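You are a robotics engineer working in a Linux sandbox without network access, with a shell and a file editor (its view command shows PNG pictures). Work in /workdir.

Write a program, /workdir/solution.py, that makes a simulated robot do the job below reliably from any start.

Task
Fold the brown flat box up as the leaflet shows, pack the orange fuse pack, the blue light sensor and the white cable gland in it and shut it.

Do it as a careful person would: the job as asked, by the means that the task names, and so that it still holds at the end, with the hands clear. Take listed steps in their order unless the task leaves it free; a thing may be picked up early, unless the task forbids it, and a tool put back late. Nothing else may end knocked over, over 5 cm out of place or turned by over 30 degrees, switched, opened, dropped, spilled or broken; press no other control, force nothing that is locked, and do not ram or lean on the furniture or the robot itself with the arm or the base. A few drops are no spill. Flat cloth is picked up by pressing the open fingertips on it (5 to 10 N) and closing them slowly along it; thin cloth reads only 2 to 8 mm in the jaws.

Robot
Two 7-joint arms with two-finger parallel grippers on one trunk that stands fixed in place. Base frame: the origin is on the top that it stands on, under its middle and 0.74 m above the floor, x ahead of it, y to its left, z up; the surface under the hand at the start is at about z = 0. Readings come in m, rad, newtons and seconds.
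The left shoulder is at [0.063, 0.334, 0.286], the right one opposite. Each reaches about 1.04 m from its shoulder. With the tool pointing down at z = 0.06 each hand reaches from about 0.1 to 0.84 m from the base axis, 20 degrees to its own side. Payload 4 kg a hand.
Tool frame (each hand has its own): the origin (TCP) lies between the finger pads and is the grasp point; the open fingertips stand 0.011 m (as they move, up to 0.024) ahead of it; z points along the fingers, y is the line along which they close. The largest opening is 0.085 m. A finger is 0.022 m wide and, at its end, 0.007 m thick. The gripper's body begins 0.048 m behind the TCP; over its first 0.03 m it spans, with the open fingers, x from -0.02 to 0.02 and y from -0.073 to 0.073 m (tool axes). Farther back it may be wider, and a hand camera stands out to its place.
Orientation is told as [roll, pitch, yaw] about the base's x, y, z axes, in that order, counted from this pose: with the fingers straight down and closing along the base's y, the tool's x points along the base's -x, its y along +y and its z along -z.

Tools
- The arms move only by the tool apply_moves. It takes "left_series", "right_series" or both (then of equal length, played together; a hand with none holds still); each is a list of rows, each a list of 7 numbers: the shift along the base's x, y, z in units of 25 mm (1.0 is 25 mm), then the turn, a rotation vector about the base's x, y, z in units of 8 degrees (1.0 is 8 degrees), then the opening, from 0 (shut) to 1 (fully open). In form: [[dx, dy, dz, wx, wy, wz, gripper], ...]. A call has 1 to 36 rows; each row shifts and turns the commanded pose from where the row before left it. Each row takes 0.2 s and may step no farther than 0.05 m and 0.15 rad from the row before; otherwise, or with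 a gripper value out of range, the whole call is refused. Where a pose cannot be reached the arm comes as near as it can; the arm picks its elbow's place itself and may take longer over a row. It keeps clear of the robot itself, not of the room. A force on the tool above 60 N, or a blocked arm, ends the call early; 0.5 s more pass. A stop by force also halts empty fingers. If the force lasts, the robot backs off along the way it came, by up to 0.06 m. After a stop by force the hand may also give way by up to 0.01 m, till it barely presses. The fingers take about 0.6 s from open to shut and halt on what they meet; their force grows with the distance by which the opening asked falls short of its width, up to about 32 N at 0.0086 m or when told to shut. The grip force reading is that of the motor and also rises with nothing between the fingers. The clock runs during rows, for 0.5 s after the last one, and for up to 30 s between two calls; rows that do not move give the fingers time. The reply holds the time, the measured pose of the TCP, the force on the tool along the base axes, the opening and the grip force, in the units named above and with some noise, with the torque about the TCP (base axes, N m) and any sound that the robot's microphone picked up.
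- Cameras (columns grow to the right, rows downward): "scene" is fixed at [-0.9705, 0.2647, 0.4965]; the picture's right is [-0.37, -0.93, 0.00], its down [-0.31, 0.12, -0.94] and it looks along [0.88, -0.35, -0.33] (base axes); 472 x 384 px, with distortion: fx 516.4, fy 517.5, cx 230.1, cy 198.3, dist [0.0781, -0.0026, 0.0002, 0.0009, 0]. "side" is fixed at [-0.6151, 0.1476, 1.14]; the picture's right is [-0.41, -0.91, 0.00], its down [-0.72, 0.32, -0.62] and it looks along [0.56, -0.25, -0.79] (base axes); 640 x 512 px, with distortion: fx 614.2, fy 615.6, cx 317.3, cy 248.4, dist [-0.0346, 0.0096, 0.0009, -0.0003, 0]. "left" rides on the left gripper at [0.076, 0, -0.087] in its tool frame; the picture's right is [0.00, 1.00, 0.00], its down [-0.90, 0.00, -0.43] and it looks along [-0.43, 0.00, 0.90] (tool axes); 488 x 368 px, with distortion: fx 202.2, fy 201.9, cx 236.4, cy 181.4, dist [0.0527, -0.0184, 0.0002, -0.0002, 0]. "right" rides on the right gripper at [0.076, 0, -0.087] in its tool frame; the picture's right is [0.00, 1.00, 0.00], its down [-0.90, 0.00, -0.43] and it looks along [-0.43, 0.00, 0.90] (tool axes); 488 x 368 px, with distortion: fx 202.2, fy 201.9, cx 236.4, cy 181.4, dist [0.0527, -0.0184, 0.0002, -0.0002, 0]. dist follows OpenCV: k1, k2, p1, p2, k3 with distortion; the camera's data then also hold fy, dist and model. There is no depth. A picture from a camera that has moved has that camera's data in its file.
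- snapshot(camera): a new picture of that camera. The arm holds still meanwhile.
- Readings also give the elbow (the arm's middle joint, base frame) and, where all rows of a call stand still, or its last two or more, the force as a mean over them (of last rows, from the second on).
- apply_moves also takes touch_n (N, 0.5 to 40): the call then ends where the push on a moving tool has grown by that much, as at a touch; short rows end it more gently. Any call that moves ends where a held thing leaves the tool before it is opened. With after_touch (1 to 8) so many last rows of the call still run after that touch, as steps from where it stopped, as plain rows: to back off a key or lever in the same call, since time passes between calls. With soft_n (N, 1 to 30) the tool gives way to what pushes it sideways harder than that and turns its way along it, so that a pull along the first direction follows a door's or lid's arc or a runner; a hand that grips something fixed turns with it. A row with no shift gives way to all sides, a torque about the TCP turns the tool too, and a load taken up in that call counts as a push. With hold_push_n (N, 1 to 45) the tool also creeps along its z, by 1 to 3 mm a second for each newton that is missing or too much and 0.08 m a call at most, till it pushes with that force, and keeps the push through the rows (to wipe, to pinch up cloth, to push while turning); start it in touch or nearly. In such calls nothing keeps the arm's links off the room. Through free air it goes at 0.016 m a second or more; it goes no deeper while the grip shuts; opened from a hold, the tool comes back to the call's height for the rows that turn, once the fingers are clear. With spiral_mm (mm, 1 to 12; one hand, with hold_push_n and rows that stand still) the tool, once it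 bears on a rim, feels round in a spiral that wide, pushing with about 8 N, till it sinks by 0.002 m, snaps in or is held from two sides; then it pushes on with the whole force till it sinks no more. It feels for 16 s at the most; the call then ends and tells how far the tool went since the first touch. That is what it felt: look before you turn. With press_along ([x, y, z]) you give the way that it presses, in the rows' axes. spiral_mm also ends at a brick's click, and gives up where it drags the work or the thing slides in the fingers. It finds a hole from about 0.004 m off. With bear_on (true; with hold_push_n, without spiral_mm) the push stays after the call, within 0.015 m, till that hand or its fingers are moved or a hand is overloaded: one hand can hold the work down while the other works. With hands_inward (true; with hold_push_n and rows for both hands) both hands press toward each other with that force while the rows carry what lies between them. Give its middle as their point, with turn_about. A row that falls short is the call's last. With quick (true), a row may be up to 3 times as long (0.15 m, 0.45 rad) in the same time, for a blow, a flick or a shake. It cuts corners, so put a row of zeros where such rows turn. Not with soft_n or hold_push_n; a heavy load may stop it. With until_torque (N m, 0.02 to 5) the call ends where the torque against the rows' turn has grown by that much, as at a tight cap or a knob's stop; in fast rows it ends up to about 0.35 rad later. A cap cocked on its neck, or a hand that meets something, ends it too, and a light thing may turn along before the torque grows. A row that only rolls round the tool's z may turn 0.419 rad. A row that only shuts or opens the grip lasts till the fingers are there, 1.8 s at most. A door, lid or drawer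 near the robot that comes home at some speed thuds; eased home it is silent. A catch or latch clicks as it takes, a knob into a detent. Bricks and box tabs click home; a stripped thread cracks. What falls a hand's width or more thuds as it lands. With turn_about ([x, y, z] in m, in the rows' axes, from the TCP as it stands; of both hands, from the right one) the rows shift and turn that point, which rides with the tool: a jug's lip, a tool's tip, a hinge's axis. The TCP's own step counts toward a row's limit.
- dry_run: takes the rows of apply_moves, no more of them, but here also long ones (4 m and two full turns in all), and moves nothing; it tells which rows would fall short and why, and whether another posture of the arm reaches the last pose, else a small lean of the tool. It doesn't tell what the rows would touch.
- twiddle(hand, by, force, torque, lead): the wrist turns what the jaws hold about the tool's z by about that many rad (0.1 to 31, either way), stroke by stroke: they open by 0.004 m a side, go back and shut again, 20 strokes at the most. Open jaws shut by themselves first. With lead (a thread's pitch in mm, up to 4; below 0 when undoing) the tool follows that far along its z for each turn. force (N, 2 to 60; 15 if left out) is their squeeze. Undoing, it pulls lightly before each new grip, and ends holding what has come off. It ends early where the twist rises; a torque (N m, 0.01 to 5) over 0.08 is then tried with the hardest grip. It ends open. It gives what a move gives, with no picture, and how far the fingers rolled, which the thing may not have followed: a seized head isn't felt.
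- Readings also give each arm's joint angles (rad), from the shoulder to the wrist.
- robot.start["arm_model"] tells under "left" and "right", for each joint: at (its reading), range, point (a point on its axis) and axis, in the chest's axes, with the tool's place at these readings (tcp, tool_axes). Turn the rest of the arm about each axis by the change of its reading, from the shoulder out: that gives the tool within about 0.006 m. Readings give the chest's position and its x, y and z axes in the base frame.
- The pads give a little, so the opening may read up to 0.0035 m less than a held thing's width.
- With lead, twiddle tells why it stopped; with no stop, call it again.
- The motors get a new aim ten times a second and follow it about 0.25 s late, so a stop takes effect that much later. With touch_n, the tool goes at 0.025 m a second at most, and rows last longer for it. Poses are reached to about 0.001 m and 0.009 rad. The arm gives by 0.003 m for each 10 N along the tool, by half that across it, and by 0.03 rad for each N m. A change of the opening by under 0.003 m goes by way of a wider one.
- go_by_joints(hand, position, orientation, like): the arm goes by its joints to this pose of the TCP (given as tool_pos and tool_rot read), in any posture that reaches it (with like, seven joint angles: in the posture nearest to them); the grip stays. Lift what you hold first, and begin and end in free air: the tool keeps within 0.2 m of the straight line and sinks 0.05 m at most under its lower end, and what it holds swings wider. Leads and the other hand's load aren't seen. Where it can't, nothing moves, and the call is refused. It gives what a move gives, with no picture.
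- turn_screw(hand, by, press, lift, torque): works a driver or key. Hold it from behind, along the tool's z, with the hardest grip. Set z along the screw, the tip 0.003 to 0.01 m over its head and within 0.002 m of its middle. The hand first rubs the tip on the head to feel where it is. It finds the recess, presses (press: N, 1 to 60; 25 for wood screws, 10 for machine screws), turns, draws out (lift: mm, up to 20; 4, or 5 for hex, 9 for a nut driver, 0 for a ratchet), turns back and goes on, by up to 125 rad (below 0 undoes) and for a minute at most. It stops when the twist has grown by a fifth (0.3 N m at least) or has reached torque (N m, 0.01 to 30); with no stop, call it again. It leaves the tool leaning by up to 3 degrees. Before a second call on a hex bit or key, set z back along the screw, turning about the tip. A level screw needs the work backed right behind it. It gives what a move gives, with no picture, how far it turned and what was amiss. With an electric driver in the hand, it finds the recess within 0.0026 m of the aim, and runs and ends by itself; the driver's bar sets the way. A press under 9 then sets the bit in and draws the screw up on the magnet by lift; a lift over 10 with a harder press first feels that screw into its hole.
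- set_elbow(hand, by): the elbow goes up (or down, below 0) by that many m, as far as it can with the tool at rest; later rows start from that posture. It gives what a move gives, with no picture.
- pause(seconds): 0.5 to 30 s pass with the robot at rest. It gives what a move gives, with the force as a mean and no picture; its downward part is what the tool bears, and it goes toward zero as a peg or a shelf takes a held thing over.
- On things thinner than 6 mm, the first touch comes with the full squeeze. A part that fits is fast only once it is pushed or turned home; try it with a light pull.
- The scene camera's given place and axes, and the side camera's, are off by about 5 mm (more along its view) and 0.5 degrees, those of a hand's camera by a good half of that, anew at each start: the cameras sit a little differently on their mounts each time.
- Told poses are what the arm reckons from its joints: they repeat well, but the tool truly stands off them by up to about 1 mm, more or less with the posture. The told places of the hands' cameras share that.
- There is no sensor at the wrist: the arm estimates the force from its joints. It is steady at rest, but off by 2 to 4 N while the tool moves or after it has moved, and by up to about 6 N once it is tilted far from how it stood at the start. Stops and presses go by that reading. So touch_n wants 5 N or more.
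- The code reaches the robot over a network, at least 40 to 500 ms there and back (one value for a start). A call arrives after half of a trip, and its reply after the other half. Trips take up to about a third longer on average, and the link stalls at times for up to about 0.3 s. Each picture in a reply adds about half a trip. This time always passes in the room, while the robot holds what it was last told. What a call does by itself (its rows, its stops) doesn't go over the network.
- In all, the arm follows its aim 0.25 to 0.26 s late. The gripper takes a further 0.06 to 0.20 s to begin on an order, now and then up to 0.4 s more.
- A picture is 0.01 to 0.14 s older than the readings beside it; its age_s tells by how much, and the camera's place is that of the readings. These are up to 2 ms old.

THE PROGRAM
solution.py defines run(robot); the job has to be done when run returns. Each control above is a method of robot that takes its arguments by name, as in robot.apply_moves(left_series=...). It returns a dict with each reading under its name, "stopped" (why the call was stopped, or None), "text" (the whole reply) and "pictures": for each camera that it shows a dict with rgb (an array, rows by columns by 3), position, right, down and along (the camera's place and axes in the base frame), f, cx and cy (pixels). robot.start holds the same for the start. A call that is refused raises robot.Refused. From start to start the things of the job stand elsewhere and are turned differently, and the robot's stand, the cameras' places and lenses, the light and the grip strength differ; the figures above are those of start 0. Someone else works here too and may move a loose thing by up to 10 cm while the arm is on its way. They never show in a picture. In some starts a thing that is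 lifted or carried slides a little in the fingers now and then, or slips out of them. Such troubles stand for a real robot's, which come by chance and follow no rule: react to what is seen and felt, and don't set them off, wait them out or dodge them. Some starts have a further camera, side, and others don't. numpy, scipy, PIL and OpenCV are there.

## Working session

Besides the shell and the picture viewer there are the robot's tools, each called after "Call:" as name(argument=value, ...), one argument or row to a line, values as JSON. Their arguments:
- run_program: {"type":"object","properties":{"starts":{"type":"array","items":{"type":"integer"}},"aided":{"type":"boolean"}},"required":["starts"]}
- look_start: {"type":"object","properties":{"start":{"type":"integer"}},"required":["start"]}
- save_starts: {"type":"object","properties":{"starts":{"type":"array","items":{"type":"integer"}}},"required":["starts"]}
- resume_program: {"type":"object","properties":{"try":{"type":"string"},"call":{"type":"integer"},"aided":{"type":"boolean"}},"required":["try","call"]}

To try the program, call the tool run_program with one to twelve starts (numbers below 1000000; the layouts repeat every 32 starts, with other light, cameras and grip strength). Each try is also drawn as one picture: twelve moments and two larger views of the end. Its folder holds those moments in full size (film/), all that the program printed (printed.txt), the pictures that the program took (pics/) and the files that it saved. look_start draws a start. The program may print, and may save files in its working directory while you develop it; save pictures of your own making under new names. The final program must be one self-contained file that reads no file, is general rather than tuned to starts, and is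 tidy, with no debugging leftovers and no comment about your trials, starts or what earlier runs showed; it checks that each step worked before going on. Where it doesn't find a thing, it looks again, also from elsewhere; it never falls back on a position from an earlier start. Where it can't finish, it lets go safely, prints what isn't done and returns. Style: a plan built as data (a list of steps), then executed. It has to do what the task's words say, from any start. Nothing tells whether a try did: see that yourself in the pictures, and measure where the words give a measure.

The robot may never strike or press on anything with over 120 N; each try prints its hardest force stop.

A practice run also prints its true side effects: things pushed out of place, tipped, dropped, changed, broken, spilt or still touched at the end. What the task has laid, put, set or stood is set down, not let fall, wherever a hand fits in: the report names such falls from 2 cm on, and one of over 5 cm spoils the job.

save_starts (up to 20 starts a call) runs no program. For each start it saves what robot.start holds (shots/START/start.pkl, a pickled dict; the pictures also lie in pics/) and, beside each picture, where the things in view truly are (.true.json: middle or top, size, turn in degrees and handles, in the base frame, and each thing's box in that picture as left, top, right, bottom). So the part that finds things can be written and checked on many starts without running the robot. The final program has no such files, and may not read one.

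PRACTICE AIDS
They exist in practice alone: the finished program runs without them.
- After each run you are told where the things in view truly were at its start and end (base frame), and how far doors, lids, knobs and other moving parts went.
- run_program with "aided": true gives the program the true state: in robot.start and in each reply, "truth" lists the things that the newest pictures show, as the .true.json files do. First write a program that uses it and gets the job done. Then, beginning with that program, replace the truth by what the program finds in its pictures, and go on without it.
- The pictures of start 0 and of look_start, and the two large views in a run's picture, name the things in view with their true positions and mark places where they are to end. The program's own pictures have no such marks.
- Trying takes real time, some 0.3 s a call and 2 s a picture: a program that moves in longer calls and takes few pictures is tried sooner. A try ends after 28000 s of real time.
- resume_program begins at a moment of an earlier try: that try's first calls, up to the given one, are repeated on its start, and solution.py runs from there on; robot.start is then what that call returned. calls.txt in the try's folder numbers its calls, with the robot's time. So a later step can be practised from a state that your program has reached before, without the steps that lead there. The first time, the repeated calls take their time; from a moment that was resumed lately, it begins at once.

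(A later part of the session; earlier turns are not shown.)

```bash
cd /workdir && cat > seg <<'E'
#!/bin/bash
# seg RUN STEP [maxlines]: log of one step
awk -v k="== $2 " 'index($0,"== ")==1{p=(index($0,k)==1)} p' /workdir/runs/$1/log.txt | grep -v snaps | sed 's/apply //; s/  */ /g; s/\. / /g; s/\.\]/]/g' | cut -c1-${4:-230} | head -${3:-60}
E
chmod +x seg; ./seg 050_start13 5 32; ./seg 050_start22 5 32; ./seg 050_start20 5 30
```

```text
== 5 crease the front wall call 201 t462 wall 579
 bring ease 0.43 box [510 23 65] [('l', 24, 0.08, 'z', [-0.0, -0.26, -0.97], 'x', [0.0, 1.0, -0.3]), ('r', 9, 0.25, 'z', [0.42, 0.0, -0.91], 'x', [0.0, -1.0, 0.0])]
 #202 t468 go_by l[ -1.1 39.1 121 ] w0 F[-1 0 2]
 #203 t476 go_by r[ -0.7 -209.2 117.9] w0 F[-1 1 0]
 fit True n122 sh0.85 d0.4 moved [-0.7 0.2 -0.3] err [ 0.1 -1 -0.4]
 #206 t478 l[ -0.7 38.8 121 ] w0 F[ 1 -2 2] r[ -2.1 -208.7 117.9] w0 F[-0 -0 -2]
 #207 t480 l[-0.4 39.2 20.1] w0 F[ 1 -3 2]
 #208 t482 l[-0.4 39.2 5.8] w0 F[ 1 -0 6]
 #209 t484 l[ 0.3 39.5 5.5] w0 F[ 1 1 14]
 #210 t485 l[ 0.4 39.5 5.1] w0 F[ 8 6 33] Y=-345
 #211 t486 l[ 0.3 39.4 5.4] w0 F[ 1 -3 25]
 #212 t488 l[ 0.3 39.4 5.3] w0 F[ 3 -1 30]
 #213 t490 (lF[ 3 -2 30]) r[ -0.5 -207.9 9.1] w0 F[-0 -1 -0]
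 #214 t492 (lF[ 4 -2 31]) r[ -0.7 -198.2 2 ] w0 F[-1 -6 -0]
 #215 t493 (lF[ 4 -0 30]) r[ 2.2 -199 3.3] w0 F[ -1 -10 -0] X=374 yaw=64
 #216 t494 (lF[ 3 1 30]) r[ 2 -198.8 4.3] w0 F[ -1 -11 -1]
 #217 t495 (lF[ 3 2 31]) r[ 1.7 -198.3 4.2] w0 F[ 0 -13 -0]
 #218 t502 (lF[ 3 3 31]) r[ 3.9 -143 81.3] w0 F[-2 1 1] fw=6 wt=9 X=372
 #219 t507 pause (lF[ 3 3 31])
 #220 t510 (lF[ 3 3 30]) r[ 4.6 -214.4 75 ] w0 F[-1 2 1]
 #221 t512 (lF[ 3 3 30]) r[ 4.3 -201.6 12.4] w0 F[-2 3 0]
 #222 t520 (lF[ 2 4 30]) r[ 3 -105.1 45.2] w0 F[ 0 -1 0]
 #223 t526 pause (lF[ 2 4 30])
 #224 t530 (lF[ 1 3 30]) r[ 3.8 -194.5 118 ] w0 F[-0 0 -0]
 #225 t531 l[ 0.4 37.5 10 ] w0 F[-3 1 -0]
 #226 t533 l[ 1.2 37.5 121.7] w0 F[ 1 -1 0]
 hinges {'fw': (0, 5.6), 'wt': (18, 8.8)} lead 4611
 hinges {'fw': (7, 5.6), 'wt': (7, 8.8)} lead 4655
 fit True n106 sh0.72 d0.6 moved [-2.9 -0.8 -0.3] err [ 0.1 -0.8 0.3]
 bring ease 1.00 box [508 20 64] [('r', 4, 0.02, 'z', [0.0, 0.0, -1.0], 'x', [1.0, 0.0, 0.0])]
 #229 t537 go_by r[ -9.1 -94.5 239.3] w0 F[ 0 -1 1]
 hinges {'fw': (9, 5.6), 'wt': (2, 8.8)} lead 6586
== 5 crease the front wall call 148 t326 wall 400
 bring ease 0.70 box [203 80 162] [('r', 58, 0.18, 'z', [0.62, -0.0, -0.79], 'x', [-0.8, 0.0, -0.6]), ('l', 7, 0.12, 'z', [0.21, 0.0, -0.98], 'x', [0.0, -1.0, 0.0])]
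 #149 t331 go_by l[-277.3 -190.5 152.1] w0 F[ 0 -1 1]
 #150 t336 go_by r[-24.7 25.9 124.5] w0 F[-0 -0 2]
 #151 t344 go_by l[ -1 -207.5 116.9] w0 F[-0 1 1]
 fit True n136 sh0.97 d0.7 moved [ 0.5 -0.5 -0.1] err [-0 -1.3 -0.6]
 #154 t346 l[ -2.1 -206.9 116.7] w0 F[-1 0 0] r[-25.7 26.5 124.6] w0 F[-1 0 2]
 #155 t349 r[-25 27.1 23.9] w0 F[-0 -0 3]
 #156 t350 r[-25.3 26.6 9.3] w0 F[-1 -0 7]
 #157 t352 r[-25.3 26.5 8.9] w0 F[-2 2 28]
 #158 t354 l[ -2 -207.4 6.9] w0 F[1 0 1] (rF[-2 2 28])
 #159 t356 l[ -2.3 -199.1 0.4] w0 F[ -1 -13 6] (rF[-2 3 28])
 #160 t363 l[ -2.4 -139.5 78.9] w0 F[ 0 -2 0] (rF[-3 4 28]) fw=2 wt=8 iw=-2 X=200
 #161 t368 pause (rF[-3 4 28])
 #162 t370 l[ -2.2 -212.1 73.2] w0 F[0 1 0] (rF[-3 3 28])
 #163 t373 l[ -2.6 -198.8 10.3] w0 F[ 1 -0 4] (rF[-3 3 28])
 #164 t381 l[ -1.8 -102.1 43.9] w0 F[0 0 1] (rF[-2 3 27])
 #165 t387 pause (rF[-2 3 28])
 #166 t390 l[ -2.7 -192.1 117 ] w0 F[ 0 0 -1] (rF[-2 3 28])
 #167 t392 r[-25.7 25.6 13.9] w0 F[-1 1 1]
 #168 t393 r[-25.7 25.8 125.1] w0 F[-1 0 1]
 hinges {'fw': (0, 1.8), 'wt': (9, 8.4)} lead 4074
 hinges {'fw': (0, 1.8), 'wt': (9, 8.4)} lead 4139
 fit True n98 sh0.62 d0.7 moved [-1.2 -2.3 0.1] err [-0.2 -2.7 -0.5]
 bring ease 1.00 box [205 78 162] [('l', 13, 0.01, 'z', [0.0, 0.0, -1.0], 'x', [0.9, 0.5, 0.0])]
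 #171 t397 go_by l[ 16.4 -95.6 238.7] w0 F[-1 -1 -1]
 hinges {'fw': (0, 1.8), 'wt': (9, 8.4)} lead 4769
 hinges {'fw': (0, 1.8), 'wt': (9, 8.4)} lead 4917
 fit True n205 sh0.75 d0.6 moved [0.9 2.8 0.2] err [ 0.7 0.1 -0.3]
 check False
>> crease the front wall: not yet as it should be
 bring ease 0.70 box [203 80 162] [('r', 58, 0.15, 'z', [0.62, -0.0, -0.79], 'x', [-0.8, 0.0, -0.6]), ('l', 7, 0.09, 'z', [0.21, 0.0, -0.98], 'x', [0.0, -1.0, 0.0])]
== 5 crease the front wall call 174 t351 wall 462
 bring ease 0.34 box [ 539 -107 58] [('l', 4, 0.14, 'z', [-0.45, 0.0, -0.89], 'x', [0.9, 0.0, -0.5]), ('r', 9, 0.25, 'z', [0.42, 0.0, -0.91], 'x', [0.0, -1.0, 0.0])]
 #175 t356 go_by l[94.7 -9.6 77.7] w0 F[-1 -2 1]
 #176 t358 go_by l[ 25.6 23.2 122.9] w0 F[-0 -1 -1]
 #177 t366 go_by r[ -0.5 -209.5 118.4] w0 F[ 1 -1 0]
 fit True n160 sh0.80 d0.5 moved [-0.5 0 -0.1] err [ 1.2 0 -0.4]
 #180 t367 l[ 25.9 23.3 122.6] w0 F[-1 -2 -0] r[ -1 -208.5 118.1] w0 F[ 1 -2 1]
 #181 t369 l[25.8 23.8 22.1] w0 F[-1 -2 0]
 #182 t371 l[25.7 23 7.8] w0 F[-0 -1 2]
 #183 t372 l[25.7 22.9 7.5] w0 F[ 2 3 12]
 #184 t373 l[25.6 22.8 7.2] w0 F[ 6 5 25]
 #185 t374 l[25.6 22.8 7.2] w0 F[ 1 -0 26]
 #186 t377 (lF[ 2 -0 27]) r[ 0.5 -208.2 8.9] w0 F[-1 -1 1]
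 #187 t378 (lF[ 2 1 25]) r[ 3.3 -200.4 2.2] w0 F[ -0 -11 0]
 #188 t379 (lF[ 2 2 27]) r[ 2.9 -200.3 2.8] w0 F[ -1 -12 1]
 #189 t380 (lF[ 2 2 27]) r[ 2.8 -200.2 2.7] w0 F[ -1 -12 1]
 #190 t381 (lF[ 2 1 27]) r[ 2.3 -199.9 2.8] w0 F[ -1 -12 1]
 #191 t388 (lF[ 1 2 26]) r[ 1.6 -144.6 81.7] w0 F[ 0 -3 2] fw=28 wt=45 iw=14 X=302
 #192 t392 pause (lF[ 1 2 27])
 #193 t394 (lF[ 1 2 28]) r[ 3.5 -214.4 74.6] w0 F[-1 -0 0] fw=10 wt=22 iw=0
 #194 t397 (lF[ 2 2 28]) r[ 3.4 -201.1 11.7] w0 F[ 1 -0 3]
 #195 t405 (lF[ 1 1 26]) r[ 4.2 -107.1 46.5] w0 F[-0 -6 5] fw=28 wt=114 iw=9 ls=85 lfe=98 rs=82 rfe=98
 #196 t411 pause (lF[ 1 1 26])
 #197 t414 (lF[ 2 1 25]) r[ 4.5 -194.5 117 ] w0 F[ 0 -2 1] fw=16 wt=66 iw=2 ls=82 lfe=83 rfe=85
 #198 t416 l[26.3 22.1 11.2] w0 F[ 0 -2 -0] Y=-456
 #199 t417 l[ 25.9 22.3 121.9] w0 F[ 1 -2 2]
 hinges {'fw': (18, 16.1), 'wt': (63, 65.7)} lead 1075
 hinges {'fw': (18, 16.1), 'wt': (63, 65.7)} lead 1075
 fit True n147 sh0.91 d0.7 moved [-3.2 0.3 -0 ] err [-0.1 -0.7 0.6]
 check True
```

```bash
cd /workdir && ./seg 050_start4 6 200 200 | grep -v -E "go_by|hinges|fit " | head -130; ./seg 050_start20 6 200 200 | grep -v -E "go_by|hinges|fit "
```

```text
== 6 roll the inner wall in and lock its tabs call 164 t380 wall 496
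 bring ease 0.96 box [ 500 -113 82] [('l', 4, 0.13, 'z', [-0.45, 0.0, -0.89], 'x', [0.9, 0.0, -0.5]), ('r', 7, 0.1, 'z', [0.17, 0.56, -0.81], 'x', [-1.0, 0.1, -0.1])]
 #167 t393 r[ 0.9 -135 141 ] w85 F[ 1 2 -1]
 #170 t395 l[ 24 24.4 123.1] w0 F[-0 0 -2] r[ -1.4 -136.1 141.3] w85 F[ 2 1 -1]
 #171 t398 l[24.6 24.6 22.1] w0 F[-0 1 0]
 #172 t399 l[24.3 24.2 7.3] w0 F[-2 -0 3]
 #173 t401 l[24.4 23.9 6.9] w0 F[ 3 2 13] Y=-437
 #174 t402 l[24.9 23.9 6.8] w0 F[ 6 4 23]
 #175 t403 l[24.8 23.9 6.9] w0 F[ 2 3 24]
 #176 t404 l[24.8 23.8 6.9] w0 F[ 3 3 27]
 #177 t406 (lF[ 3 3 27]) r[ 2.6 -135.5 55.9] w85 F[ 2 -0 -1]
 #178 t412 (lF[ 3 3 27]) r[ 2.1 -57 78.8] w85 F[ 2 -2 -0] fw=85 wt=62 lfe=90 rfe=101
 #179 t414 (lF[ 4 4 29]) r[ 2.2 -68.2 65.7] w47 F[ 0 -2 -2] fw=87 wt=58 lfe=92
 #180 t415 (lF[ 5 4 28]) r[ 2.2 -63.1 58.1] w49 F[ 2 -5 4] wt=69 iw=6 rs=78 rfe=109
 #181 t416 (lF[ 5 3 29]) r[ 2.2 -59.4 49.4] w48 F[-0 -1 2] fw=91 wt=81 ls=88 lfe=98 rs=86 rfe=118
 #182 t418 (lF[ 4 3 28]) r[ 2.7 -59.3 44.5] w47 F[ 1 -0 12] wt=88 iw=8 ls=89 lfe=95 rs=92
 #183 t419 (lF[ 4 2 28]) r[ 2.8 -59.2 44.4] w46 F[ 2 3 35] wt=85 iw=12
 #184 t420 (lF[ 4 2 27]) r[ 2.6 -61.2 38.2] w42 F[-0 7 41] wt=53 iw=60 lfe=104 rfe=113
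>> roll the inner wall in and lock its tabs: the inner wall jams
 #185 t424 l[ 31.9 23.9 121.4] w0 F[-1 -0 -0] !! stopped in row 15 (right hand): the held thing left the tool; the commanded pose is now the measured one fw=87 wt=77 iw=65 lfe=89 rs=89 rfe=89 X=270
 #186 t425 l[ 31.6 23.6 125.9] w0 F[-2 0 -1] r[ 3.6 -67.2 21.6] w34 F[ 1 -0 0]
 #187 t428 r[ -1.3 -76.4 125.3] w35 F[ 2 1 -1] fw=52 wt=66 iw=43 ls=84 lfe=85 rs=82 rfe=86 X=263 Y=-433
 bring ease 1.00 box [ 493 -118 83] [('r', 85, 0.01, 'z', [0.0, 0.0, -1.0], 'x', [-0.0, -1.0, 0.0])]
 #190 t433 r[ -1 -75.9 124 ] w0 F[2 0 0]
 check False
>> roll the inner wall in and lock its tabs: not yet as it should be
 bring ease 1.00 box [ 494 -119 83] [('l', 4, 0.11, 'z', [-0.45, 0.0, -0.89], 'x', [0.9, 0.0, -0.5]), ('r', 9, 0.15, 'z', [0.34, 0.54, -0.77], 'x', [-0.9, 0.2, -0.3])]
 #196 t448 r[ 1.9 -136.9 142.8] w85 F[ 3 2 -1]
 #199 t450 l[ 26.5 21.8 122.4] w0 F[-0 0 0] r[ 2.3 -138.5 142.8] w85 F[ 2 2 -0]
 #200 t453 l[25.2 21.8 22.9] w0 F[ 2 -0 -0]
 #201 t456 l[25.4 21.5 7.4] w0 F[ 1 -1 3]
 #202 t457 l[25.5 21.1 7 ] w0 F[ 3 1 10]
 #203 t458 l[25.8 20.6 6.9] w0 F[10 3 26] Y=-436
 #204 t460 l[25.9 20.6 7 ] w0 F[ 1 0 24]
 #205 t460 l[25.9 20.6 7 ] w0 F[ 3 1 27]
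 #206 t463 (lF[ 4 1 28]) r[ 5.6 -137.8 58.3] w85 F[ 1 1 -0]
 #207 t468 (lF[ 3 1 28]) r[ 4.4 -58.5 80.5] w85 F[ 0 -2 -2] fw=85 wt=55 iw=38 lfe=89 rfe=111
 #208 t470 (lF[ 3 1 29]) r[ 4.9 -69.6 67.5] w46 F[ 3 -1 0] fw=88 wt=53 lfe=93 rfe=99
 #209 t472 (lF[ 3 1 29]) r[ 4.5 -63.6 56.8] w49 F[ 3 -2 -2] rfe=95
 #210 t473 (lF[ 3 1 29]) r[ 4.4 -62.8 49.9] w46 F[ 1 -1 -1] iw=44
 #211 t474 (lF[ 3 2 29]) r[ 4.6 -62.5 41.8] w46 F[ 2 -0 2] wt=56 iw=56 rs=85 rfe=92
 #212 t476 r[ 3.3 -63.7 32 ] w42 F[ 3 1 -1] !! stopped in row 2 (right hand): the held thing left the tool; the commanded pose is now the measured one fw=87 wt=73 iw=54 ls=87 lfe=89 rs=87 rfe=89
 #213 t478 l[25.5 20.8 6.9] w0 F[ 7 3 31] r[ 3.9 -64.1 31.7] w42 F[ 1 2 -0] wt=69 iw=59
 #214 t480 (lF[ 7 3 30]) r[ 3.9 -67.7 23.2] w36 F[1 2 0] wt=78 iw=64
 #215 t482 (lF[ 5 1 28]) r[ 4.1 -74.1 16.7] w18 F[ 1 8 -0] fw=89 iw=89 ls=89 X=266
 #216 t484 (lF[ 4 1 28]) r[ 4.1 -74.4 16.7] w18 F[ 3 10 18]
 #217 t485 (lF[ 4 1 28]) r[ 4.1 -74.5 16.7] w18 F[ 3 9 18]
 #218 t488 pause (lF[ 5 -0 28]) (rF[ 2 9 18]) iw=92
 #219 t490 (lF[ 5 -0 29]) r[ 3.5 -78.5 11.2] w28 F[ 2 0 -1]
 #220 t492 (lF[ 5 -0 28]) r[ 3.6 -78.6 76.5] w28 F[ 0 0 -1]
 #221 t493 (lF[ 5 -0 28]) r[ 3.9 -78.6 76 ] w0 F[-0 -0 -0]
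 #222 t495 (lF[ 5 -0 28]) r[ 3.7 -79 58.2] w0 F[ 1 2 14]
 #223 t496 (lF[ 5 -0 28]) r[ 3.8 -78.9 58 ] w0 F[ 2 1 27]
 #224 t497 (lF[ 5 -0 28]) r[ 3.7 -78.9 57.9] w0 F[ 3 -0 32]
 #225 t499 pause (lF[ 4 -0 28]) (rF[ 3 0 32])
 #226 t501 (lF[ 4 -0 28]) r[ 3.4 -78.8 119.6] w0 F[ 1 2 -0]
 #227 t503 l[26.1 23 11.7] w0 F[ 0 -0 -1] fw=53 wt=62 iw=51 ls=86 lfe=84 rfe=85 Y=-434
 #228 t504 l[ 26.9 23 122.5] w0 F[ 2 0 -1]
 bring ease 1.00 box [ 497 -116 83] [('r', 94, 0.01, 'z', [0.0, 0.0, -1.0], 'x', [0.5, -0.9, 0.0])]
 check False
>> roll the inner wall in and lock its tabs: not yet as it should be
 bring ease 0.91 box [ 494 -119 83] [('l', 16, 0.1, 'z', [-0.05, -0.21, -0.98], 'x', [0.0, -1.0, 0.2])]
 #236 t532 l[103.2 0.4 117.8] w36 F[-1 1 -1]
 #238 t534 l[104.5 -1.3 117.8] w36 F[0 1 0]
 #239 t536 l[99.4 -1.5 24.9] w36 F[ 1 -1 0]
 #240 t538 l[98.2 -1.7 23.6] w3 F[ 0 -1 0]
 #241 t542 l[97.5 -0.8 24 ] w3 F[-1 1 -1] X=327 Y=-312 yaw=33
 #242 t543 l[98.2 -1.3 24.4] w30 F[-1 0 -1] rs=85
 #243 t545 l[103.1 -1.2 117.3] w30 F[ 0 0 -1]
 bring ease 1.00 box [455 12 33] [('l', 40, 0.15, 'z', [0.23, -0.39, -0.89], 'x', [-0.4, 0.8, -0.5]), ('r', 1, 0.14, 'z', [-0.17, 0.56, -0.81], 'x', [1.0, 0.1, -0.1])]
 #245 t547 l[103.3 -1.4 117 ] w0 F[0 0 0]
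 #248 t561 r[ 3.2 -138.7 141 ] w85 F[ 0 1 -2]
 #251 t562 l[-11.4 37.9 122.8] w0 F[ 1 0 -1] r[ 2.6 -135 141.6] w85 F[ 0 1 -2]
 #252 t565 l[-11.4 38.4 22.2] w0 F[1 1 0]
 #253 t566 l[-11.4 38.1 7.4] w0 F[1 1 3]
 #254 t568 l[-11.6 38.6 7.2] w0 F[ 2 4 14]
 #255 t569 l[-11.7 38.4 6.9] w0 F[ 3 9 27]
 #256 t570 l[-11.8 38.3 7 ] w0 F[ 2 2 25]
 #257 t572 (lF[ 2 2 25]) r[ 2.4 -133.4 56.6] w85 F[ 1 0 -0]
 #258 t578 (lF[ 1 2 24]) r[ 1.9 -54 78.7] w85 F[ 0 -2 0] fw=88 wt=53 iw=46 ls=84 lfe=92 rfe=108
 #259 t580 (lF[ 1 2 24]) r[ 2.4 -65.2 65.2] w47 F[ 1 -2 -1] fw=91 lfe=98 rfe=97
 #260 t581 (lF[ 1 2 24]) r[ 2 -59.7 55.6] w49 F[ 2 -2 0]
 #261 t582 (lF[ 1 2 24]) r[ 1.9 -58.4 48.8] w49 F[ 2 -2 1] lfe=96
 #262 t584 (lF[ 1 2 24]) r[ 2.1 -58.8 41.2] w47 F[ 1 -3 3] iw=54 rfe=95
 #263 t585 r[ 2.8 -63.8 36 ] w41 F[ 1 -0 -1] !! stopped in row 2 (right hand): the held thing left the tool; the commanded pose is now the measured one fw=87 wt=55 iw=68 lfe=89 rfe=89 X=325
 #264 t587 l[-11.2 35.5 6.8] w0 F[ 1 4 27] r[ 3.4 -63.5 30.8] w43 F[ 0 -4 1] wt=62 iw=64 ls=86
 #265 t589 (lF[ 1 4 26]) r[ 3.3 -67 22.6] w34 F[ 1 -4 3] wt=71 iw=71 rs=87
 #266 t591 (lF[ 1 4 27]) r[ 2.8 -74.3 15.8] w17 F[0 8 3] fw=89 wt=78 iw=91 ls=88
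 #267 t592 (lF[ 1 4 27]) r[ 1.9 -74 15.8] w17 F[-3 11 20]
 #268 t593 (lF[ 1 3 27]) r[ 1.9 -74.2 15.7] w17 F[-3 12 23]
 #269 t597 pause (lF[ 1 3 27]) (rF[-3 11 22]) wt=76 iw=94
 #270 t599 (lF[ 1 3 27]) r[ 2.7 -78.1 9.2] w28 F[ 1 1 -1]
 #271 t600 (lF[ 1 3 27]) r[ 2.3 -78.3 74.8] w28 F[-1 1 1]
 #272 t602 (lF[ 1 3 27]) r[ 2.2 -78.4 74.3] w0 F[-1 1 2]
 #273 t604 (lF[ 1 3 26]) r[ 2 -78.4 56.2] w0 F[-3 2 11]
 #274 t605 (lF[ 1 3 26]) r[ 2.1 -78.4 55.7] w0 F[-6 5 38]
 #275 t606 (lF[ 1 2 26]) r[ 2.1 -78.4 55.7] w0 F[-3 1 32]
 #276 t608 pause (lF[ 1 3 26]) (rF[-3 1 32])
 #277 t610 (lF[ 1 3 26]) r[ 2.5 -77.8 117.8] w0 F[-0 1 -0]
 #278 t611 l[-10.6 37 10.6] w0 F[-0 -0 -0] fw=53 wt=62 iw=52 ls=86 lfe=85 rfe=85
 #279 t613 l[-11 36.8 121.9] w0 F[ 1 -0 0]
 bring ease 1.00 box [449 11 34] [('r', 4, 0.01, 'z', [0.0, 0.0, -1.0], 'x', [1.0, 0.0, 0.0])]
 check False
>> roll the inner wall in and lock its tabs: not yet as it should be
 bring ease 0.81 box [449 11 34] [('r', 15, 0.03, 'z', [-0.05, 0.0, -1.0], 'x', [0.0, -1.0, 0.0])]
 #287 t642 r[103.2 2.3 116.2] w36 F[ 1 2 -0]
 #289 t643 r[104.3 0.5 116.6] w36 F[-0 1 -0]
 #290 t646 r[98.7 0.2 22.8] w36 F[-0 1 1]
 #291 t647 r[97.2 -0.3 21.7] w3 F[-0 1 1] Y=-310
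 #292 t649 r[97.7 -1.8 21.7] w3 F[ 0 2 -1] X=296 Y=-370 yaw=24
 #293 t651 r[97.7 -1.8 22.2] w30 F[ 1 1 -0] rs=86
 #294 t653 r[102.5 -2.2 115.7] w30 F[-1 1 -1]
 bring ease 1.00 box [472 -51 24] [('l', 20, 0.16, 'z', [-0.23, -0.39, -0.89], 'x', [0.4, 0.8, -0.5]), ('r', 6, 0.09, 'z', [-0.17, 0.56, -0.81], 'x', [-1.0, -0.1, 0.1])]
 #302 t673 r[ 1 -135.5 141.2] w85 F[-0 2 -2]
 #305 t674 l[ 12.7 39 122.9] w0 F[ 0 -0 -2] r[ -0.5 -133.7 141.5] w85 F[-0 2 -2]
 #306 t677 l[13.8 38.9 21.7] w0 F[-0 -0 0]
 #307 t679 l[13 38.8 7.5] w0 F[0 2 2]
 #308 t680 l[12.9 38.7 7.1] w0 F[ 1 6 14]
 #309 t681 l[13.4 39.6 6.9] w0 F[-0 7 25]
 #310 t682 l[13.4 39.5 7 ] w0 F[-0 3 24]
 #311 t683 l[13.3 39.6 7 ] w0 F[-0 3 28]
 #312 t686 (lF[-0 3 28]) r[ -0 -132.6 56.6] w85 F[ 1 1 -1]
 #313 t691 (lF[-1 3 28]) r[ 0.8 -53.4 78.9] w85 F[-0 0 1] fw=88 wt=53 iw=47 ls=84 lfe=92 rs=83 rfe=93
 #314 t692 (lF[-0 3 27]) r[ 0.5 -64.8 65.2] w47 F[ 1 -0 -0] fw=91 lfe=97 rfe=97
 #315 t694 (lF[-0 3 28]) r[ 0.2 -59.3 55.6] w50 F[-1 -3 -1]
 #316 t696 (lF[-0 3 27]) r[ 0.5 -58.1 49.4] w49 F[ 0 -3 1]
 #317 t697 r[ 1.3 -63.9 40.4] w44 F[-0 1 -1] !! stopped in row 2 (right hand): the held thing left the tool; the commanded pose is now the measured one fw=86 wt=57 iw=57 lfe=89 rfe=89 X=294 Y=-366
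 #318 t699 l[11.8 35.6 7.1] w0 F[-1 7 30] r[ 0.9 -62.5 39.8] w47 F[-2 1 1]
 #319 t701 (lF[-1 7 30]) r[ 1.3 -63.1 30.9] w42 F[-2 -1 1] wt=61 iw=65 ls=86 rs=86
 #320 t702 (lF[-1 7 30]) r[ 0.9 -66.1 22.3] w35 F[ 1 -0 3] wt=72 iw=69 ls=87 rs=87
== 6 roll the inner wall in and lock its tabs call 201 t417 wall 567
 bring ease 1.00 box [ 536 -109 58] [('l', 12, 0.12, 'z', [-0.39, -0.23, -0.89], 'x', [0.8, 0.4, -0.5]), ('r', 5, 0.04, 'z', [0.0, 0.57, -0.82], 'x', [-1.0, 0.0, 0.0])]
 #204 t430 r[ 0.8 -135.9 139.3] w85 F[1 1 0]
 #207 t431 l[ 22.1 30.6 122.8] w0 F[-0 -1 1] r[ 1.4 -136.7 139.3] w85 F[ 1 1 -0]
 #208 t434 l[22.8 30.4 22.1] w0 F[ 0 -3 0]
 #209 t435 l[22.7 30.1 7.6] w0 F[ 0 -2 2]
 #210 t436 l[22.3 31.1 7.3] w0 F[ 3 2 12]
 #211 t437 l[22.7 30.9 7.3] w0 F[ 6 4 26] Y=-458
 #212 t438 l[22.7 31 7.4] w0 F[ 1 -2 24]
 #213 t439 l[22.6 30.9 7.4] w0 F[ 2 0 29]
 #214 t441 (lF[ 2 1 30]) r[ 2.5 -134.5 54.4] w85 F[1 0 0]
 #215 t447 (lF[ 3 -0 30]) r[ 2.2 -56.3 77.2] w85 F[-0 -4 2] fw=84 wt=62 lfe=93 rfe=93
 #216 t448 (lF[ 2 -0 30]) r[ 2 -66.4 64.3] w46 F[ 2 -3 2] fw=90 wt=58 lfe=98 rfe=98
 #217 t450 (lF[ 2 -0 29]) r[ 2.1 -60.3 54.9] w52 F[-0 -3 2] wt=67 iw=5 ls=84 rs=84
 #218 t451 (lF[ 3 1 29]) r[ 2.3 -59.3 47.8] w49 F[ 0 -4 2] wt=81 ls=88 rs=88
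 #219 t452 (lF[ 2 1 29]) r[ 2.2 -59.8 40.2] w49 F[ 0 -2 4] wt=92 iw=8 ls=90 lfe=96 rs=90 rfe=96
 #220 t454 r[ 3.1 -63.3 32.3] w45 F[ 0 -1 4] !! stopped in row 2 (right hand): the held thing left the tool; the commanded pose is now the measured one wt=98 iw=15 lfe=93 rfe=93
 #221 t456 l[22.8 30.3 7.4] w0 F[ 5 3 30] r[ 3 -62.5 29.6] w43 F[ 1 -2 7] iw=18
 #222 t457 (lF[ 5 2 30]) r[ 2.7 -67.2 21 ] w34 F[ 2 -3 7] iw=39 lfe=91 rfe=91
 #223 t459 (lF[ 4 3 30]) r[ 2.2 -73.7 13.6] w20 F[-2 4 4] wt=87 iw=77 lfe=90 rfe=90
 #224 t460 (lF[ 4 2 30]) r[ 2.1 -74.2 13.6] w20 F[-2 6 20] wt=85 iw=81
 #225 t461 (lF[ 4 3 30]) r[ 2.1 -74.3 13.6] w20 F[-3 7 22]
 #226 t464 pause (lF[ 3 2 29]) (rF[-2 7 23]) wt=81 iw=85
 #227 t467 (lF[ 3 1 31]) r[ 2.1 -77.8 7 ] w28 F[ 0 -0 1] !! heard: click, click iw=98
 #228 t468 (lF[ 3 2 31]) r[ 2.5 -77.5 71.4] w28 F[-1 -1 -0]
 #229 t470 (lF[ 3 1 31]) r[ 2.3 -77.7 71.3] w0 F[-2 -1 0]
 #230 t471 (lF[ 3 1 30]) r[ 2.2 -78.6 54 ] w0 F[-2 1 12]
 #231 t472 (lF[ 3 1 30]) r[ 2.2 -78.7 53.4] w0 F[-2 3 26] wt=88 iw=91
 #232 t473 (lF[ 3 1 30]) r[ 2.2 -78.7 53.1] w0 F[-1 2 31] wt=90 iw=89
 #233 t474 pause (lF[ 3 0 30]) (rF[-1 3 31])
 #234 t476 (lF[ 3 0 30]) r[ 3 -77.4 114.8] w0 F[-1 -1 -0]
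 #235 t478 l[23.2 31 10.6] w0 F[-0 -0 1]
 #236 t479 l[ 23.4 30.9 121.7] w0 F[-1 -1 1]
 check True
```

```bash
cd /workdir && ./seg 050_start4 0 200 200 | grep -v -E "go_by|hinges|fit " | tail -18; ./seg 050_start20 7 200 200 | grep -v -E "go_by|hinges|fit " | tail -18;  ./seg 050_start4 4 200 200 | grep -v -E "go_by|hinges|fit " | head -30
```

```text
 bring ease 1.00 box [487 -78 79] [('r', 8, 0.29, 'z', [0.0, 0.42, -0.91], 'x', [-1.0, 0.0, 0.0]), ('l', 6, 0.09, 'z', [0.0, -0.21, -0.98], 'x', [-1.0, 0.0, 0.0])]
 #20 t47 l[167.2 -2.1 116.7] w0 F[ 3 -0 2] r[-166.4 -0.7 117.8] w0 F[0 0 0]
 #21 t50 l[167.2 -2.8 7.4] w0 F[ 0 -1 1] r[-166.8 -1.2 8.7] w0 F[1 0 0]
 #22 t52 l[158.8 -2.4 0.5] w0 F[20 5 8] r[-157.7 -0.5 1.8] w0 F[-20 1 -1]
 #23 t52 l[158.9 0.8 0.6] w0 F[26 7 11] r[-157.6 -2.5 2.1] w0 F[-27 1 -0] X=290
 #24 t56 l[151.4 -0.7 26.7] w0 F[29 3 11] r[-146.3 -0.7 33.4] w0 F[-20 1 10] ls=39 rs=31 X=292
 #25 t59 pause (lF[30 4 13]) (rF[-20 1 11]) rs=34
 #26 t61 l[167.4 -2 31.6] w0 F[-0 1 1] r[-169.5 0.1 33 ] w0 F[ 1 1 -1] ls=18 rs=14 X=289
 #27 t63 l[157.5 -2 1 ] w0 F[9 1 2] r[-156 -0.7 5.1] w0 F[-7 0 1] rs=12
 #28 t68 r[-81.8 -0.8 24.9] w0 F[-10 1 11] ls=140 lfe=-4 lbe=-4
 #29 t74 pause (lF[8 0 1]) (rF[-8 1 7]) ls=144 lfe=-17 lbe=-17
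 #30 t76 r[-114.9 -0.8 33.1] w0 F[ 1 -0 1] ls=84 lfe=-4 lbe=-4 rs=13 X=287 Y=-405
 #31 t78 r[-108.2 0.2 5.2] w0 F[-8 2 -0] ls=96 X=290 Y=-399
 #32 t82 l[82.3 -2.5 24.7] w0 F[12 2 11] (rF[-8 -0 1]) rs=140 rfe=-4 rbe=-4
 #33 t88 pause (lF[8 1 6]) (rF[-8 0 1]) rs=143 rfe=-16 rbe=-16
 #34 t90 l[115.1 -4.2 32.6] w0 F[ 1 1 -1] ls=92 rs=84 rfe=-3 rbe=-3 Y=-393
 #35 t92 l[126.8 -4.8 116.7] w0 F[ 2 0 -0] r[-137.8 0.7 118.6] w0 F[ 1 -0 0] ls=84
 check True
 #265 t536 r[ 2.6 -79.6 115.1] w0 F[ 0 -1 -1]
 #270 t543 l[154.5 215.4 116.7] w0 F[ 0 -2 1] r[-155.4 212.7 117.8] w0 F[-0 -1 -0]
 #271 t545 l[154.5 215.6 7.3] w0 F[-0 -3 -0] r[-155.3 212.9 8.1] w0 F[ 1 -1 1]
 #272 t547 l[147 214.5 0.6] w0 F[14 1 4] r[-144.5 213.8 1.4] w0 F[-15 -1 0] X=452
 #273 t548 l[147.2 214 0.7] w0 F[22 1 6] r[-144.3 214 1.3] w0 F[-22 -1 2]
 #274 t551 l[135.8 216.7 25.9] w0 F[22 3 11] r[-138.4 212.4 26.7] w0 F[-22 -1 10] lw=37 rw=36
 #275 t553 pause (lF[21 5 14]) (rF[-21 -1 11]) rw=42
 #276 t555 l[149 217.4 31.4] w0 F[ 0 -1 -1] r[-162.1 209.4 32.4] w0 F[ 1 -1 -0] lw=17 rw=19 Y=-544
 #277 t557 l[143.6 215.2 2.5] w0 F[ 6 -2 -0] r[-144.3 214.1 4 ] w0 F[-6 -2 1]
 #278 t562 r[-66.9 216.3 12.8] w0 F[-2 -1 4] lw=165 Y=-546
 #279 t567 pause 
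 #280 t570 r[-112.2 216.4 32.4] w0 F[2 0 0] lw=97 X=450 Y=-548
 #281 t571 r[-104.3 215.3 4.7] w0 F[-6 -0 -0] X=452 Y=-546
 #282 t576 l[ 69.8 214.1 13.3] w0 F[ 2 -2 2] rw=163 X=454 Y=-544
 #283 t581 pause rw=167
 #284 t584 l[113.6 214 31.8] w0 F[ 0 -3 0] rw=98 Y=-542
 #285 t586 l[125.3 214.6 117 ] w0 F[-0 -1 -1] r[-130.6 215.6 118.8] w0 F[ 0 -0 -0]
 check True
== 4 turn the right front ear in call 97 t232 wall 295
 bring ease 0.81 box [512 -74 79] [('r', 58, 0.08, 'z', [0.22, 0.13, -0.97], 'x', [-0.8, -0.5, -0.3]), ('l', 9, 0.27, 'z', [-0.28, -0.45, -0.85], 'x', [0.1, -0.9, 0.4])]
 #102 t244 l[ 126.1 -123.3 115 ] w0 F[0 0 0] r[-30.6 -16.4 120.4] w0 F[0 1 1]
 #103 t246 r[-30.7 -16.4 19.7] w0 F[ 2 0 -0]
 #104 t248 r[-30.6 -16.8 5.5] w0 F[ 1 -0 5]
 #105 t249 r[-30.6 -16.8 5.2] w0 F[ 2 1 14]
 #106 t250 r[-30.6 -16.8 5.2] w0 F[ 2 1 14]
 #107 t250 r[-30.6 -16.8 5.1] w0 F[ 2 1 17]
 #108 t253 l[ 147.8 -121.4 22.9] w0 F[15 -1 12] (rF[-3 4 15]) rs=38 yaw=75
 #109 t259 l[ 84.2 -91.4 44.2] w0 F[-0 -9 7] (rF[ 1 6 18]) rs=84 rfe=116 X=275 Y=-436 yaw=82
 #110 t264 pause (lF[ 0 -8 7]) (rF[ 1 6 18])
 #111 t267 l[ 81.9 -147.4 115.3] w0 F[-0 0 1] (rF[ 1 6 18]) rs=79 rfe=66
 #112 t268 r[ -5.1 -45.2 10 ] w0 F[3 1 1]
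 #113 t270 r[ -5.6 -45 121.8] w0 F[0 1 0]
 bring ease 1.00 box [ 504 -112 82] [('r', 103, 0.01, 'z', [0.0, 0.0, -1.0], 'x', [0.9, -0.5, 0.0])]
 check False
>> turn the right front ear in: not yet as it should be
 bring ease 1.00 box [ 504 -112 82] [('r', 62, 0.12, 'z', [0.39, 0.23, -0.89], 'x', [-0.8, -0.4, -0.5]), ('l', 9, 0.26, 'z', [-0.28, -0.45, -0.85], 'x', [0.1, -0.9, 0.4])]
 part white cable gland err [-0.3 -5.9 2.2] doubt 9.7
 #123 t283 l[ 127.1 -122.6 115.2] w0 F[-1 -0 1] r[-30.2 -17.2 123.3] w0 F[ 1 1 -0]
 #124 t286 r[-30.3 -16.8 22 ] w0 F[ 3 0 -0]
 #125 t287 r[-30.3 -16.8 7.7] w0 F[1 1 3]
 #126 t288 r[-30.4 -16.8 7.3] w0 F[ 3 2 15]
 #127 t291 l[ 126.4 -122 14.3] w0 F[-0 0 1] (rF[ 3 2 15])
 #128 t296 l[ 61.2 -50.6 36.6] w0 F[-0 -1 1] (rF[ 3 2 15]) rs=76 rfe=148
 #129 t302 pause (rF[ 3 2 15])
 #130 t305 l[ 63.1 -114.4 114.8] w0 F[ 0 1 -1] (rF[ 4 2 15]) rs=72 rfe=87
 #131 t306 r[-30.5 -17.1 12 ] w0 F[ 2 1 -0]
 #132 t308 r[-30.2 -16.8 123.4] w0 F[ 2 -1 -0]
 bring ease 1.00 box [ 504 -112 82] [('r', 103, 0.01, 'z', [0.0, 0.0, -1.0], 'x', [0.9, -0.5, 0.0])]
```

```bash
cd /workdir && for k in 1 2 3; do ./seg 050_start4 $k 200 200 | grep -E "rs=|ls=|rfe=|bring"; done; ./seg 050_start4 4 8 200; ls runs/050_start4/pics | head -60 | tr '\n' ' '
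```

```text
 bring ease 0.88 box [483 -72 80] [('l', 0, 0.11, 'z', [-0.26, 0.0, -0.97], 'x', [1.0, 0.0, -0.3]), ('r', 8, 0.27, 'z', [0.28, 0.45, -0.85], 'x', [-0.1, 0.9, 0.4])]
 #49 t124 (lF[ 6 -1 16]) r[-62.7 50.1 35.9] w0 F[ 2 1 -1] ls=79 lbe=152 X=292
 #51 t132 (lF[ 5 0 14]) r[-62.5 113.3 115 ] w0 F[ 0 1 -1] ls=76 lbe=88 X=290
 bring ease 0.80 box [481 -73 80] [('r', 58, 0.09, 'z', [0.22, 0.13, -0.97], 'x', [-0.8, -0.5, -0.3]), ('l', 9, 0.28, 'z', [-0.28, 0.45, -0.85], 'x', [-0.1, -0.9, -0.4])]
 bring ease 1.00 box [481 -73 80] [('r', 103, 0.09, 'z', [0.0, 0.0, -1.0], 'x', [0.9, -0.5, 0.0])]
 bring ease 0.80 box [483 -73 79] [('r', 58, 0.09, 'z', [0.22, 0.13, -0.97], 'x', [-0.8, -0.5, -0.3]), ('l', 9, 0.28, 'z', [-0.28, 0.45, -0.85], 'x', [-0.1, -0.9, -0.4])]
 #73 t183 l[80.6 71.4 36.2] w0 F[-1 2 -2] (rF[-3 -3 14]) rs=71 rbe=151 X=309 Y=-415
 bring ease 1.00 box [510 -74 79] [('l', 4, 0.14, 'z', [-0.45, 0.0, -0.89], 'x', [0.9, 0.0, -0.5]), ('r', 5, 0.05, 'z', [0.1, 0.41, -0.91], 'x', [-1.0, 0.0, -0.1])]
 #91 t221 (lF[ 4 2 16]) r[-62.8 -51.1 14.5] w0 F[ 1 -0 -2] ls=81 lfe=145
== 4 turn the right front ear in call 97 t232 wall 295
 bring ease 0.81 box [512 -74 79] [('r', 58, 0.08, 'z', [0.22, 0.13, -0.97], 'x', [-0.8, -0.5, -0.3]), ('l', 9, 0.27, 'z', [-0.28, -0.45, -0.85], 'x', [0.1, -0.9, 0.4])]
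 #98 t238 go_by r[-30.5 -16.1 120.3] w0 F[0 1 0]
 #99 t242 go_by l[ 126 -122.4 114.9] w0 F[0 1 0]
 fit True n144 sh0.77 d0.5 moved [ 0.4 -0.2 -0.1] err [ 2.1 -0.8 -0.2]
 #102 t244 l[ 126.1 -123.3 115 ] w0 F[0 0 0] r[-30.6 -16.4 120.4] w0 F[0 1 1]
 #103 t246 r[-30.7 -16.4 19.7] w0 F[ 2 0 -0]
 #104 t248 r[-30.6 -16.8 5.5] w0 F[ 1 -0 5]
000_left.json 000_left.png 000_right.json 000_right.png 000_scene.json 000_scene.png 000_side.json 000_side.png 005_left.json 005_left.png 008_left.json 008_left.png 013_right.json 013_right.png 016_right.json 016_right.png 017_scene.json 017_scene.png 018_side.json 018_side.png 024_right.json 024_right.png 025_left.json 025_left.png 048_left.json 048_left.png 049_right.json 049_right.png 053_left.json 053_left.png 054_right.json 054_right.png 070_left.json 070_left.png 071_right.json 071_right.png 077_right.json 077_right.png 078_left.json 078_left.png 079_scene.json 079_scene.png 080_side.json 080_side.png 082_right.json 082_right.png 099_left.json 099_left.png 100_right.json 100_right.png 104_left.json 104_left.png 105_right.json 105_right.png 120_left.json 120_left.png 121_right.json 121_right.png 125_right.json 125_right.png 
```

```bash
cd /workdir && grep -l "click" runs/*/log.txt runs/*/printed.txt 2>/dev/null | head -30; for f in runs/049*/log.txt runs/048*/log.txt; do grep -B6 -A3 -m1 "click" $f | sed 's/apply //; s/  */ /g; s/\. / /g; s/\.\]/]/g' | cut -c1-190; echo; done
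```

```text
runs/033_start14/log.txt
runs/049_start14/log.txt
runs/049_start23/log.txt
runs/049_start4/log.txt
runs/050_start20/log.txt

 #177 t384 (lF[ 5 5 31]) r[ 0.7 -71.6 7.2] w23 F[-2 -3 5] wt=88 iw=75
 #178 t386 (lF[ 6 5 32]) r[ 0.4 -75.1 7.6] w16 F[-1 -5 5] wt=74 iw=98 ls=88 rs=88
 #179 t387 (lF[ 5 4 31]) r[ 1.5 -78.3 7.5] w9 F[-2 0 6] wt=72 iw=108 Y=-397
 #180 t390 pause (lF[ 5 4 31]) wt=74
 #181 t391 (lF[ 5 4 30]) r[ 1.4 -78.6 6.3] w28 F[-1 -2 1] wt=79 iw=100
 #182 t393 (lF[ 5 4 30]) r[ 1.9 -78.5 71.5] w28 F[-1 0 2]
 #183 t394 (lF[ 5 4 31]) r[ 1.9 -78.6 71.4] w0 F[-2 -1 2] !! heard: click, click
 #184 t396 (lF[ 5 3 30]) r[ 1.4 -78.5 54.3] w0 F[-1 0 13]
 #185 t396 (lF[ 5 4 30]) r[ 1.4 -78.3 53.6] w0 F[-4 4 30] wt=84 iw=95
 #186 t397 (lF[ 5 3 30]) r[ 1.4 -78.3 53.3] w0 F[-3 3 31] wt=88 iw=92

 #224 t517 (lF[ 1 5 30]) r[ 1.5 -65.3 9.2] w36 F[ 3 -1 0] wt=93 iw=55
 #225 t518 (lF[ 0 4 30]) r[ 1.5 -69.9 9.8] w26 F[ 2 -2 0] wt=97 iw=61
 #226 t520 (lF[ 1 4 29]) r[ 1.5 -71.9 10.1] w23 F[2 2 0] wt=89 iw=74
 #227 t521 (lF[ 1 4 30]) r[ 0.6 -75.1 11 ] w16 F[2 3 2] wt=74 iw=97 ls=88 rs=88 X=285
 #228 t523 (lF[ 1 2 29]) r[ 1.5 -78.6 11.3] w9 F[3 4 4] fw=90 wt=71 iw=109 Y=-401
 #229 t526 pause (lF[ 1 0 29])
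 #230 t527 (lF[ 0 1 29]) r[ 1.8 -78.9 10.1] w28 F[ 2 -2 -0] !! heard: click, click wt=81 iw=98
 #231 t529 (lF[ 1 1 29]) r[ 1.8 -78.1 75.3] w28 F[ 3 -1 1]
 #232 t530 (lF[ 1 1 29]) r[ 1.8 -78.4 75.1] w0 F[ 3 -1 1]
 #233 t532 (lF[ 1 1 28]) r[ 1.6 -78.7 55.8] w0 F[ 0 -0 10]

 #277 t536 l[24.8 25.8 8.9] w0 F[ 1 1 23] r[ 1.5 -75.6 8.7] w14 F[ 4 -3 1] wt=71 iw=104 X=300
 #278 t537 (lF[ 1 1 23]) r[ 1.5 -78.6 9.2] w10 F[ 2 -1 3] iw=110
 #279 t540 pause (lF[ 2 2 23])
 #280 t542 (lF[ 2 2 23]) r[ 1.3 -77.9 7.9] w28 F[0 1 0] iw=108
 #281 t544 (lF[ 2 1 23]) r[ 0.9 -76.6 72.6] w28 F[1 1 0]
 #282 t545 (lF[ 1 1 23]) r[ 0.9 -76.7 72.7] w0 F[ 1 1 -0]
 #283 t547 (lF[ 1 2 23]) r[ 1.3 -75.8 55.8] w0 F[ 2 6 14] !! heard: click, click wt=81 iw=98
 #284 t548 (lF[ 1 2 23]) r[ 1.3 -75.8 55.5] w0 F[ 2 5 25]
 #285 t549 (lF[ 1 2 22]) r[ 1.4 -75.7 55.3] w0 F[ 4 4 29] wt=83 iw=96 ls=89 rs=89
 #286 t551 pause (lF[ 1 2 22]) (rF[ 3 4 30]) wt=85 iw=94 Y=-410
```

```bash
cd /workdir && grep -A22 "^def lock_front" runs/049_start14/main_copy.py; grep -B1 -A3 "^ROLL" runs/049_start14/main_copy.py; grep -B14 -m1 "click" runs/049_start14/log.txt | sed 's/apply //; s/  */ /g; s/\. / /g; s/\.\]/]/g' | cut -c1-190 | head -9; cat mech.py | head -50
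```

```text
def lock_front(job, roles):
    """The outer finger raises the front wall, the inner one rolls the inner wall down; a press sets the tabs."""
    holder, hand = job.begin(roles)
    hold_down(holder, 27)
    hand.go(outer_tip(170, 30, 35, OPEN), speed=12)
    hand.go(outer_tip(160, 7, 35, OPEN), outer_tip(130, 7, 35, OPEN), *RAISE)
    hand.tare()
    for coordinates in ROLL:
        hand.go(coordinates)
        if norm(hand.force()) > 42:
            raise Trouble("the inner wall jams")
    for coordinates in ((81, 7, 0, 36), (81, 7, 0, 28), (81, 7, 0, 20), (81, 7, 0, 12), (79, 7, 0, 0)):
        hand.go(outer_tip(*coordinates))
    job.arms.pause(2)
    hand.go((78, 7, 0, 28))
    hand.go((78, 72, 0, 28), speed=15)
    hand.go((78, 72))
    hand.tare()
    hand.go((78, 50), speed=5)
    hand.press(32)
    job.arms.pause(1)
    hand.go((78, 60), (78, HOVER), speed=15)
    let_go(holder)
         for a in (25, 40, 55, 70, 80, 86)]
ROLL = [span(inner_face(90, bend, 42), (78, z)) for bend, z in
        ((62, 46), (80, 42), (95, 38), (110, 32), (125, 24), (140, 16))]


 #169 t371 (lF[ 3 4 28]) r[ 2.9 -60.2 45.4] w45 F[-1 -6 18] fw=91 wt=74 iw=21 ls=88 lfe=111 rs=88 rfe=111
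 #170 t373 r[ 2.1 -65 33.5] w39 F[-1 -2 2] !! stopped in row 2 (right hand): the held thing left the tool; the commanded pose is now the measured one fw=88 wt=86 iw=34 lfe=90 rfe=90 X=326
 #171 t375 l[21.5 31.1 8 ] w0 F[1 0 2] r[ 0.1 -65.4 29.2] w39 F[-2 -1 4] !! stopped in row 5 (right hand): the held thing left the tool; the commanded pose is now the measured one wt=93
 #172 t377 l[22 31.3 7.4] w0 F[ 6 5 28] r[ 1.6 -63.6 28.3] w39 F[-2 -6 3] fw=90 wt=91 lfe=92 rfe=92
 #173 t378 r[ 1.5 -67.1 23.1] w35 F[-3 -2 4] !! stopped in row 2 (right hand): the held thing left the tool; the commanded pose is now the measured one wt=97 iw=39 ls=90 rs=90
 #174 t380 l[22.1 32.1 7.1] w0 F[ 8 6 32] r[ 0.9 -66.6 20.7] w32 F[-2 -6 4] iw=43 lfe=90 rfe=90 X=328
 #175 t381 (lF[ 6 5 32]) r[ 0.8 -65.4 7.1] w35 F[-2 -3 4] iw=51
 #176 t383 (lF[ 5 5 31]) r[ 0.6 -69.1 6.7] w27 F[-1 -5 2] iw=61
 #177 t384 (lF[ 5 5 31]) r[ 0.7 -71.6 7.2] w23 F[-2 -3 5] wt=88 iw=75
from dev import *
def Rx(z,x):
    z=np.array(z,float);z/=np.linalg.norm(z);x=np.array(x,float);x=x-z*(x@z);x/=np.linalg.norm(x)
    return np.array([x,np.cross(z,x),z]).T
def at(d,p,R,w=0.,pt=(0,0,0)):
    """tool point pt (mm, from the tip centre) at box point p"""
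    R=d.B@R; return d.W(np.array(p,float)/1000)-R@(np.array(pt)/1000+[0,0,tip(w/1000)]),R,w/1000
def tipat(d,h,pt=(0,0,0)):
    p,R=d.pose(h); return np.round(1000*d.L(p+R@(np.array(pt)/1000+[0,0,tip(d.last[h+'_gripper_width'])])),1)
SHORT={'left side':'LS','right side':'RS','left front ear':'LF','right front ear':'RF','left back ear':'LB','right back ear':'RB','front wall':'fw','wall top':'wt','inner wall':'iw','back wall':'bw','lid':'lid','lid flap':'flap','left lid wing':'LW','right lid wing':'RW'}
def ang(d,*ks):
    b=d.T['box']
    return ' '.join(f"{v}={d.T[k]['now']}"+('' if k in d.seen else '?') for k,v in SHORT.items() if k in d.T and (v in ks or not ks))+f" box {np.round(1000*d.L(b['centre']))} {b['yaw']} {b['tilt']}"
def quiet(d):
    d.show=lambda *a,**k:None
def st(d,h,tag,way,ks=(),pt=(0,0,0),**k):
    d.path(h,list(way),**k)
    o='left' if h=='right' else 'right'
    print(f"#{d.n} {tag} tip",tipat(d,h,pt),'e',np.round(1000*d.B.T@(d.pose(h)[0]-d.cmd[h][0]),1),'F',np.round(d.B.T@d.force(h),1),'o',np.round(d.B.T@d.force(o)),ang(d,*ks))
def press(d,h,F,F0,axes=(1,1,1),n=4,c=0.5,tol=2,lim=14):
    """bring the force on the tool (box axes) to F"""
    for i in range(n):
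        e=(np.array(F,float)-d.B.T@(d.force(h)-F0))*axes
        if np.abs(e).max()<tol: break
        step=-e*c; step*=min(1,lim/np.linalg.norm(step))
        d.go(h,d.cmd[h][0]+d.B@step/1000,v=0.004)
        print('     press',h,tipat(d,h),np.round(d.B.T@(d.force(h)-F0),1))
def cmdtip(d,h,pt=(0,0,0)):
    p,R,w=d.cmd[h]; return 1000*d.L(p+R@(np.array(pt)/1000+[0,0,tip(w)]))
import glob
def keep(d):
    os.makedirs('st',exist_ok=True); pickle.dump((d.cmd,d.T,d.o,d.B,d.last),open(f'st/{d.n}.pkl','wb'))
def start(robot,tr=None,n=None):
    d=D(robot); quiet(d)
    if tr:
        d.cmd,T,d.o,d.B,d.last=pickle.load(open(glob.glob(f'/workdir/runs/{tr}*/st/{n}.pkl')[0],'rb')); d.T={**T,**d.T}; d.n=n
    else: d.boxframe()
    d.show=lambda *a,**k: keep(d)
    return d
def both(d,tag,ways,ks=(),pts=None,v=0.004,w=0.12,**k):
    rows={h:[] for h in ways}
    for i in range(len(next(iter(ways.values())))):
        n=max(len(d.rows(h,[ways[h][i]],v,w)[0]) for h in ways)
        for h in ways:
            p,R,g=d.cmd[h]; q,Q,gg=ways[h][i]; gg=g if gg is None else gg
            r=Rot.from_matrix(Q@R.T).as_rotvec()
            rows[h]+=[[*map(float,(q-p)/n/0.025),*map(float,np.degrees(r)/n/8),float(np.clip((g+(gg-g)*(j+1)/n)/0.085,0,1))] for j in range(n)]
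            d.cmd[h]=[np.array(q),Q,gg]
    for i in range(0,len(rows[h]),36):
        d.last=d.r.apply_moves(**{h+'_series':rows[h][i:i+36] for h in ways},**k); d.n+=1; d.note(d.last)
```

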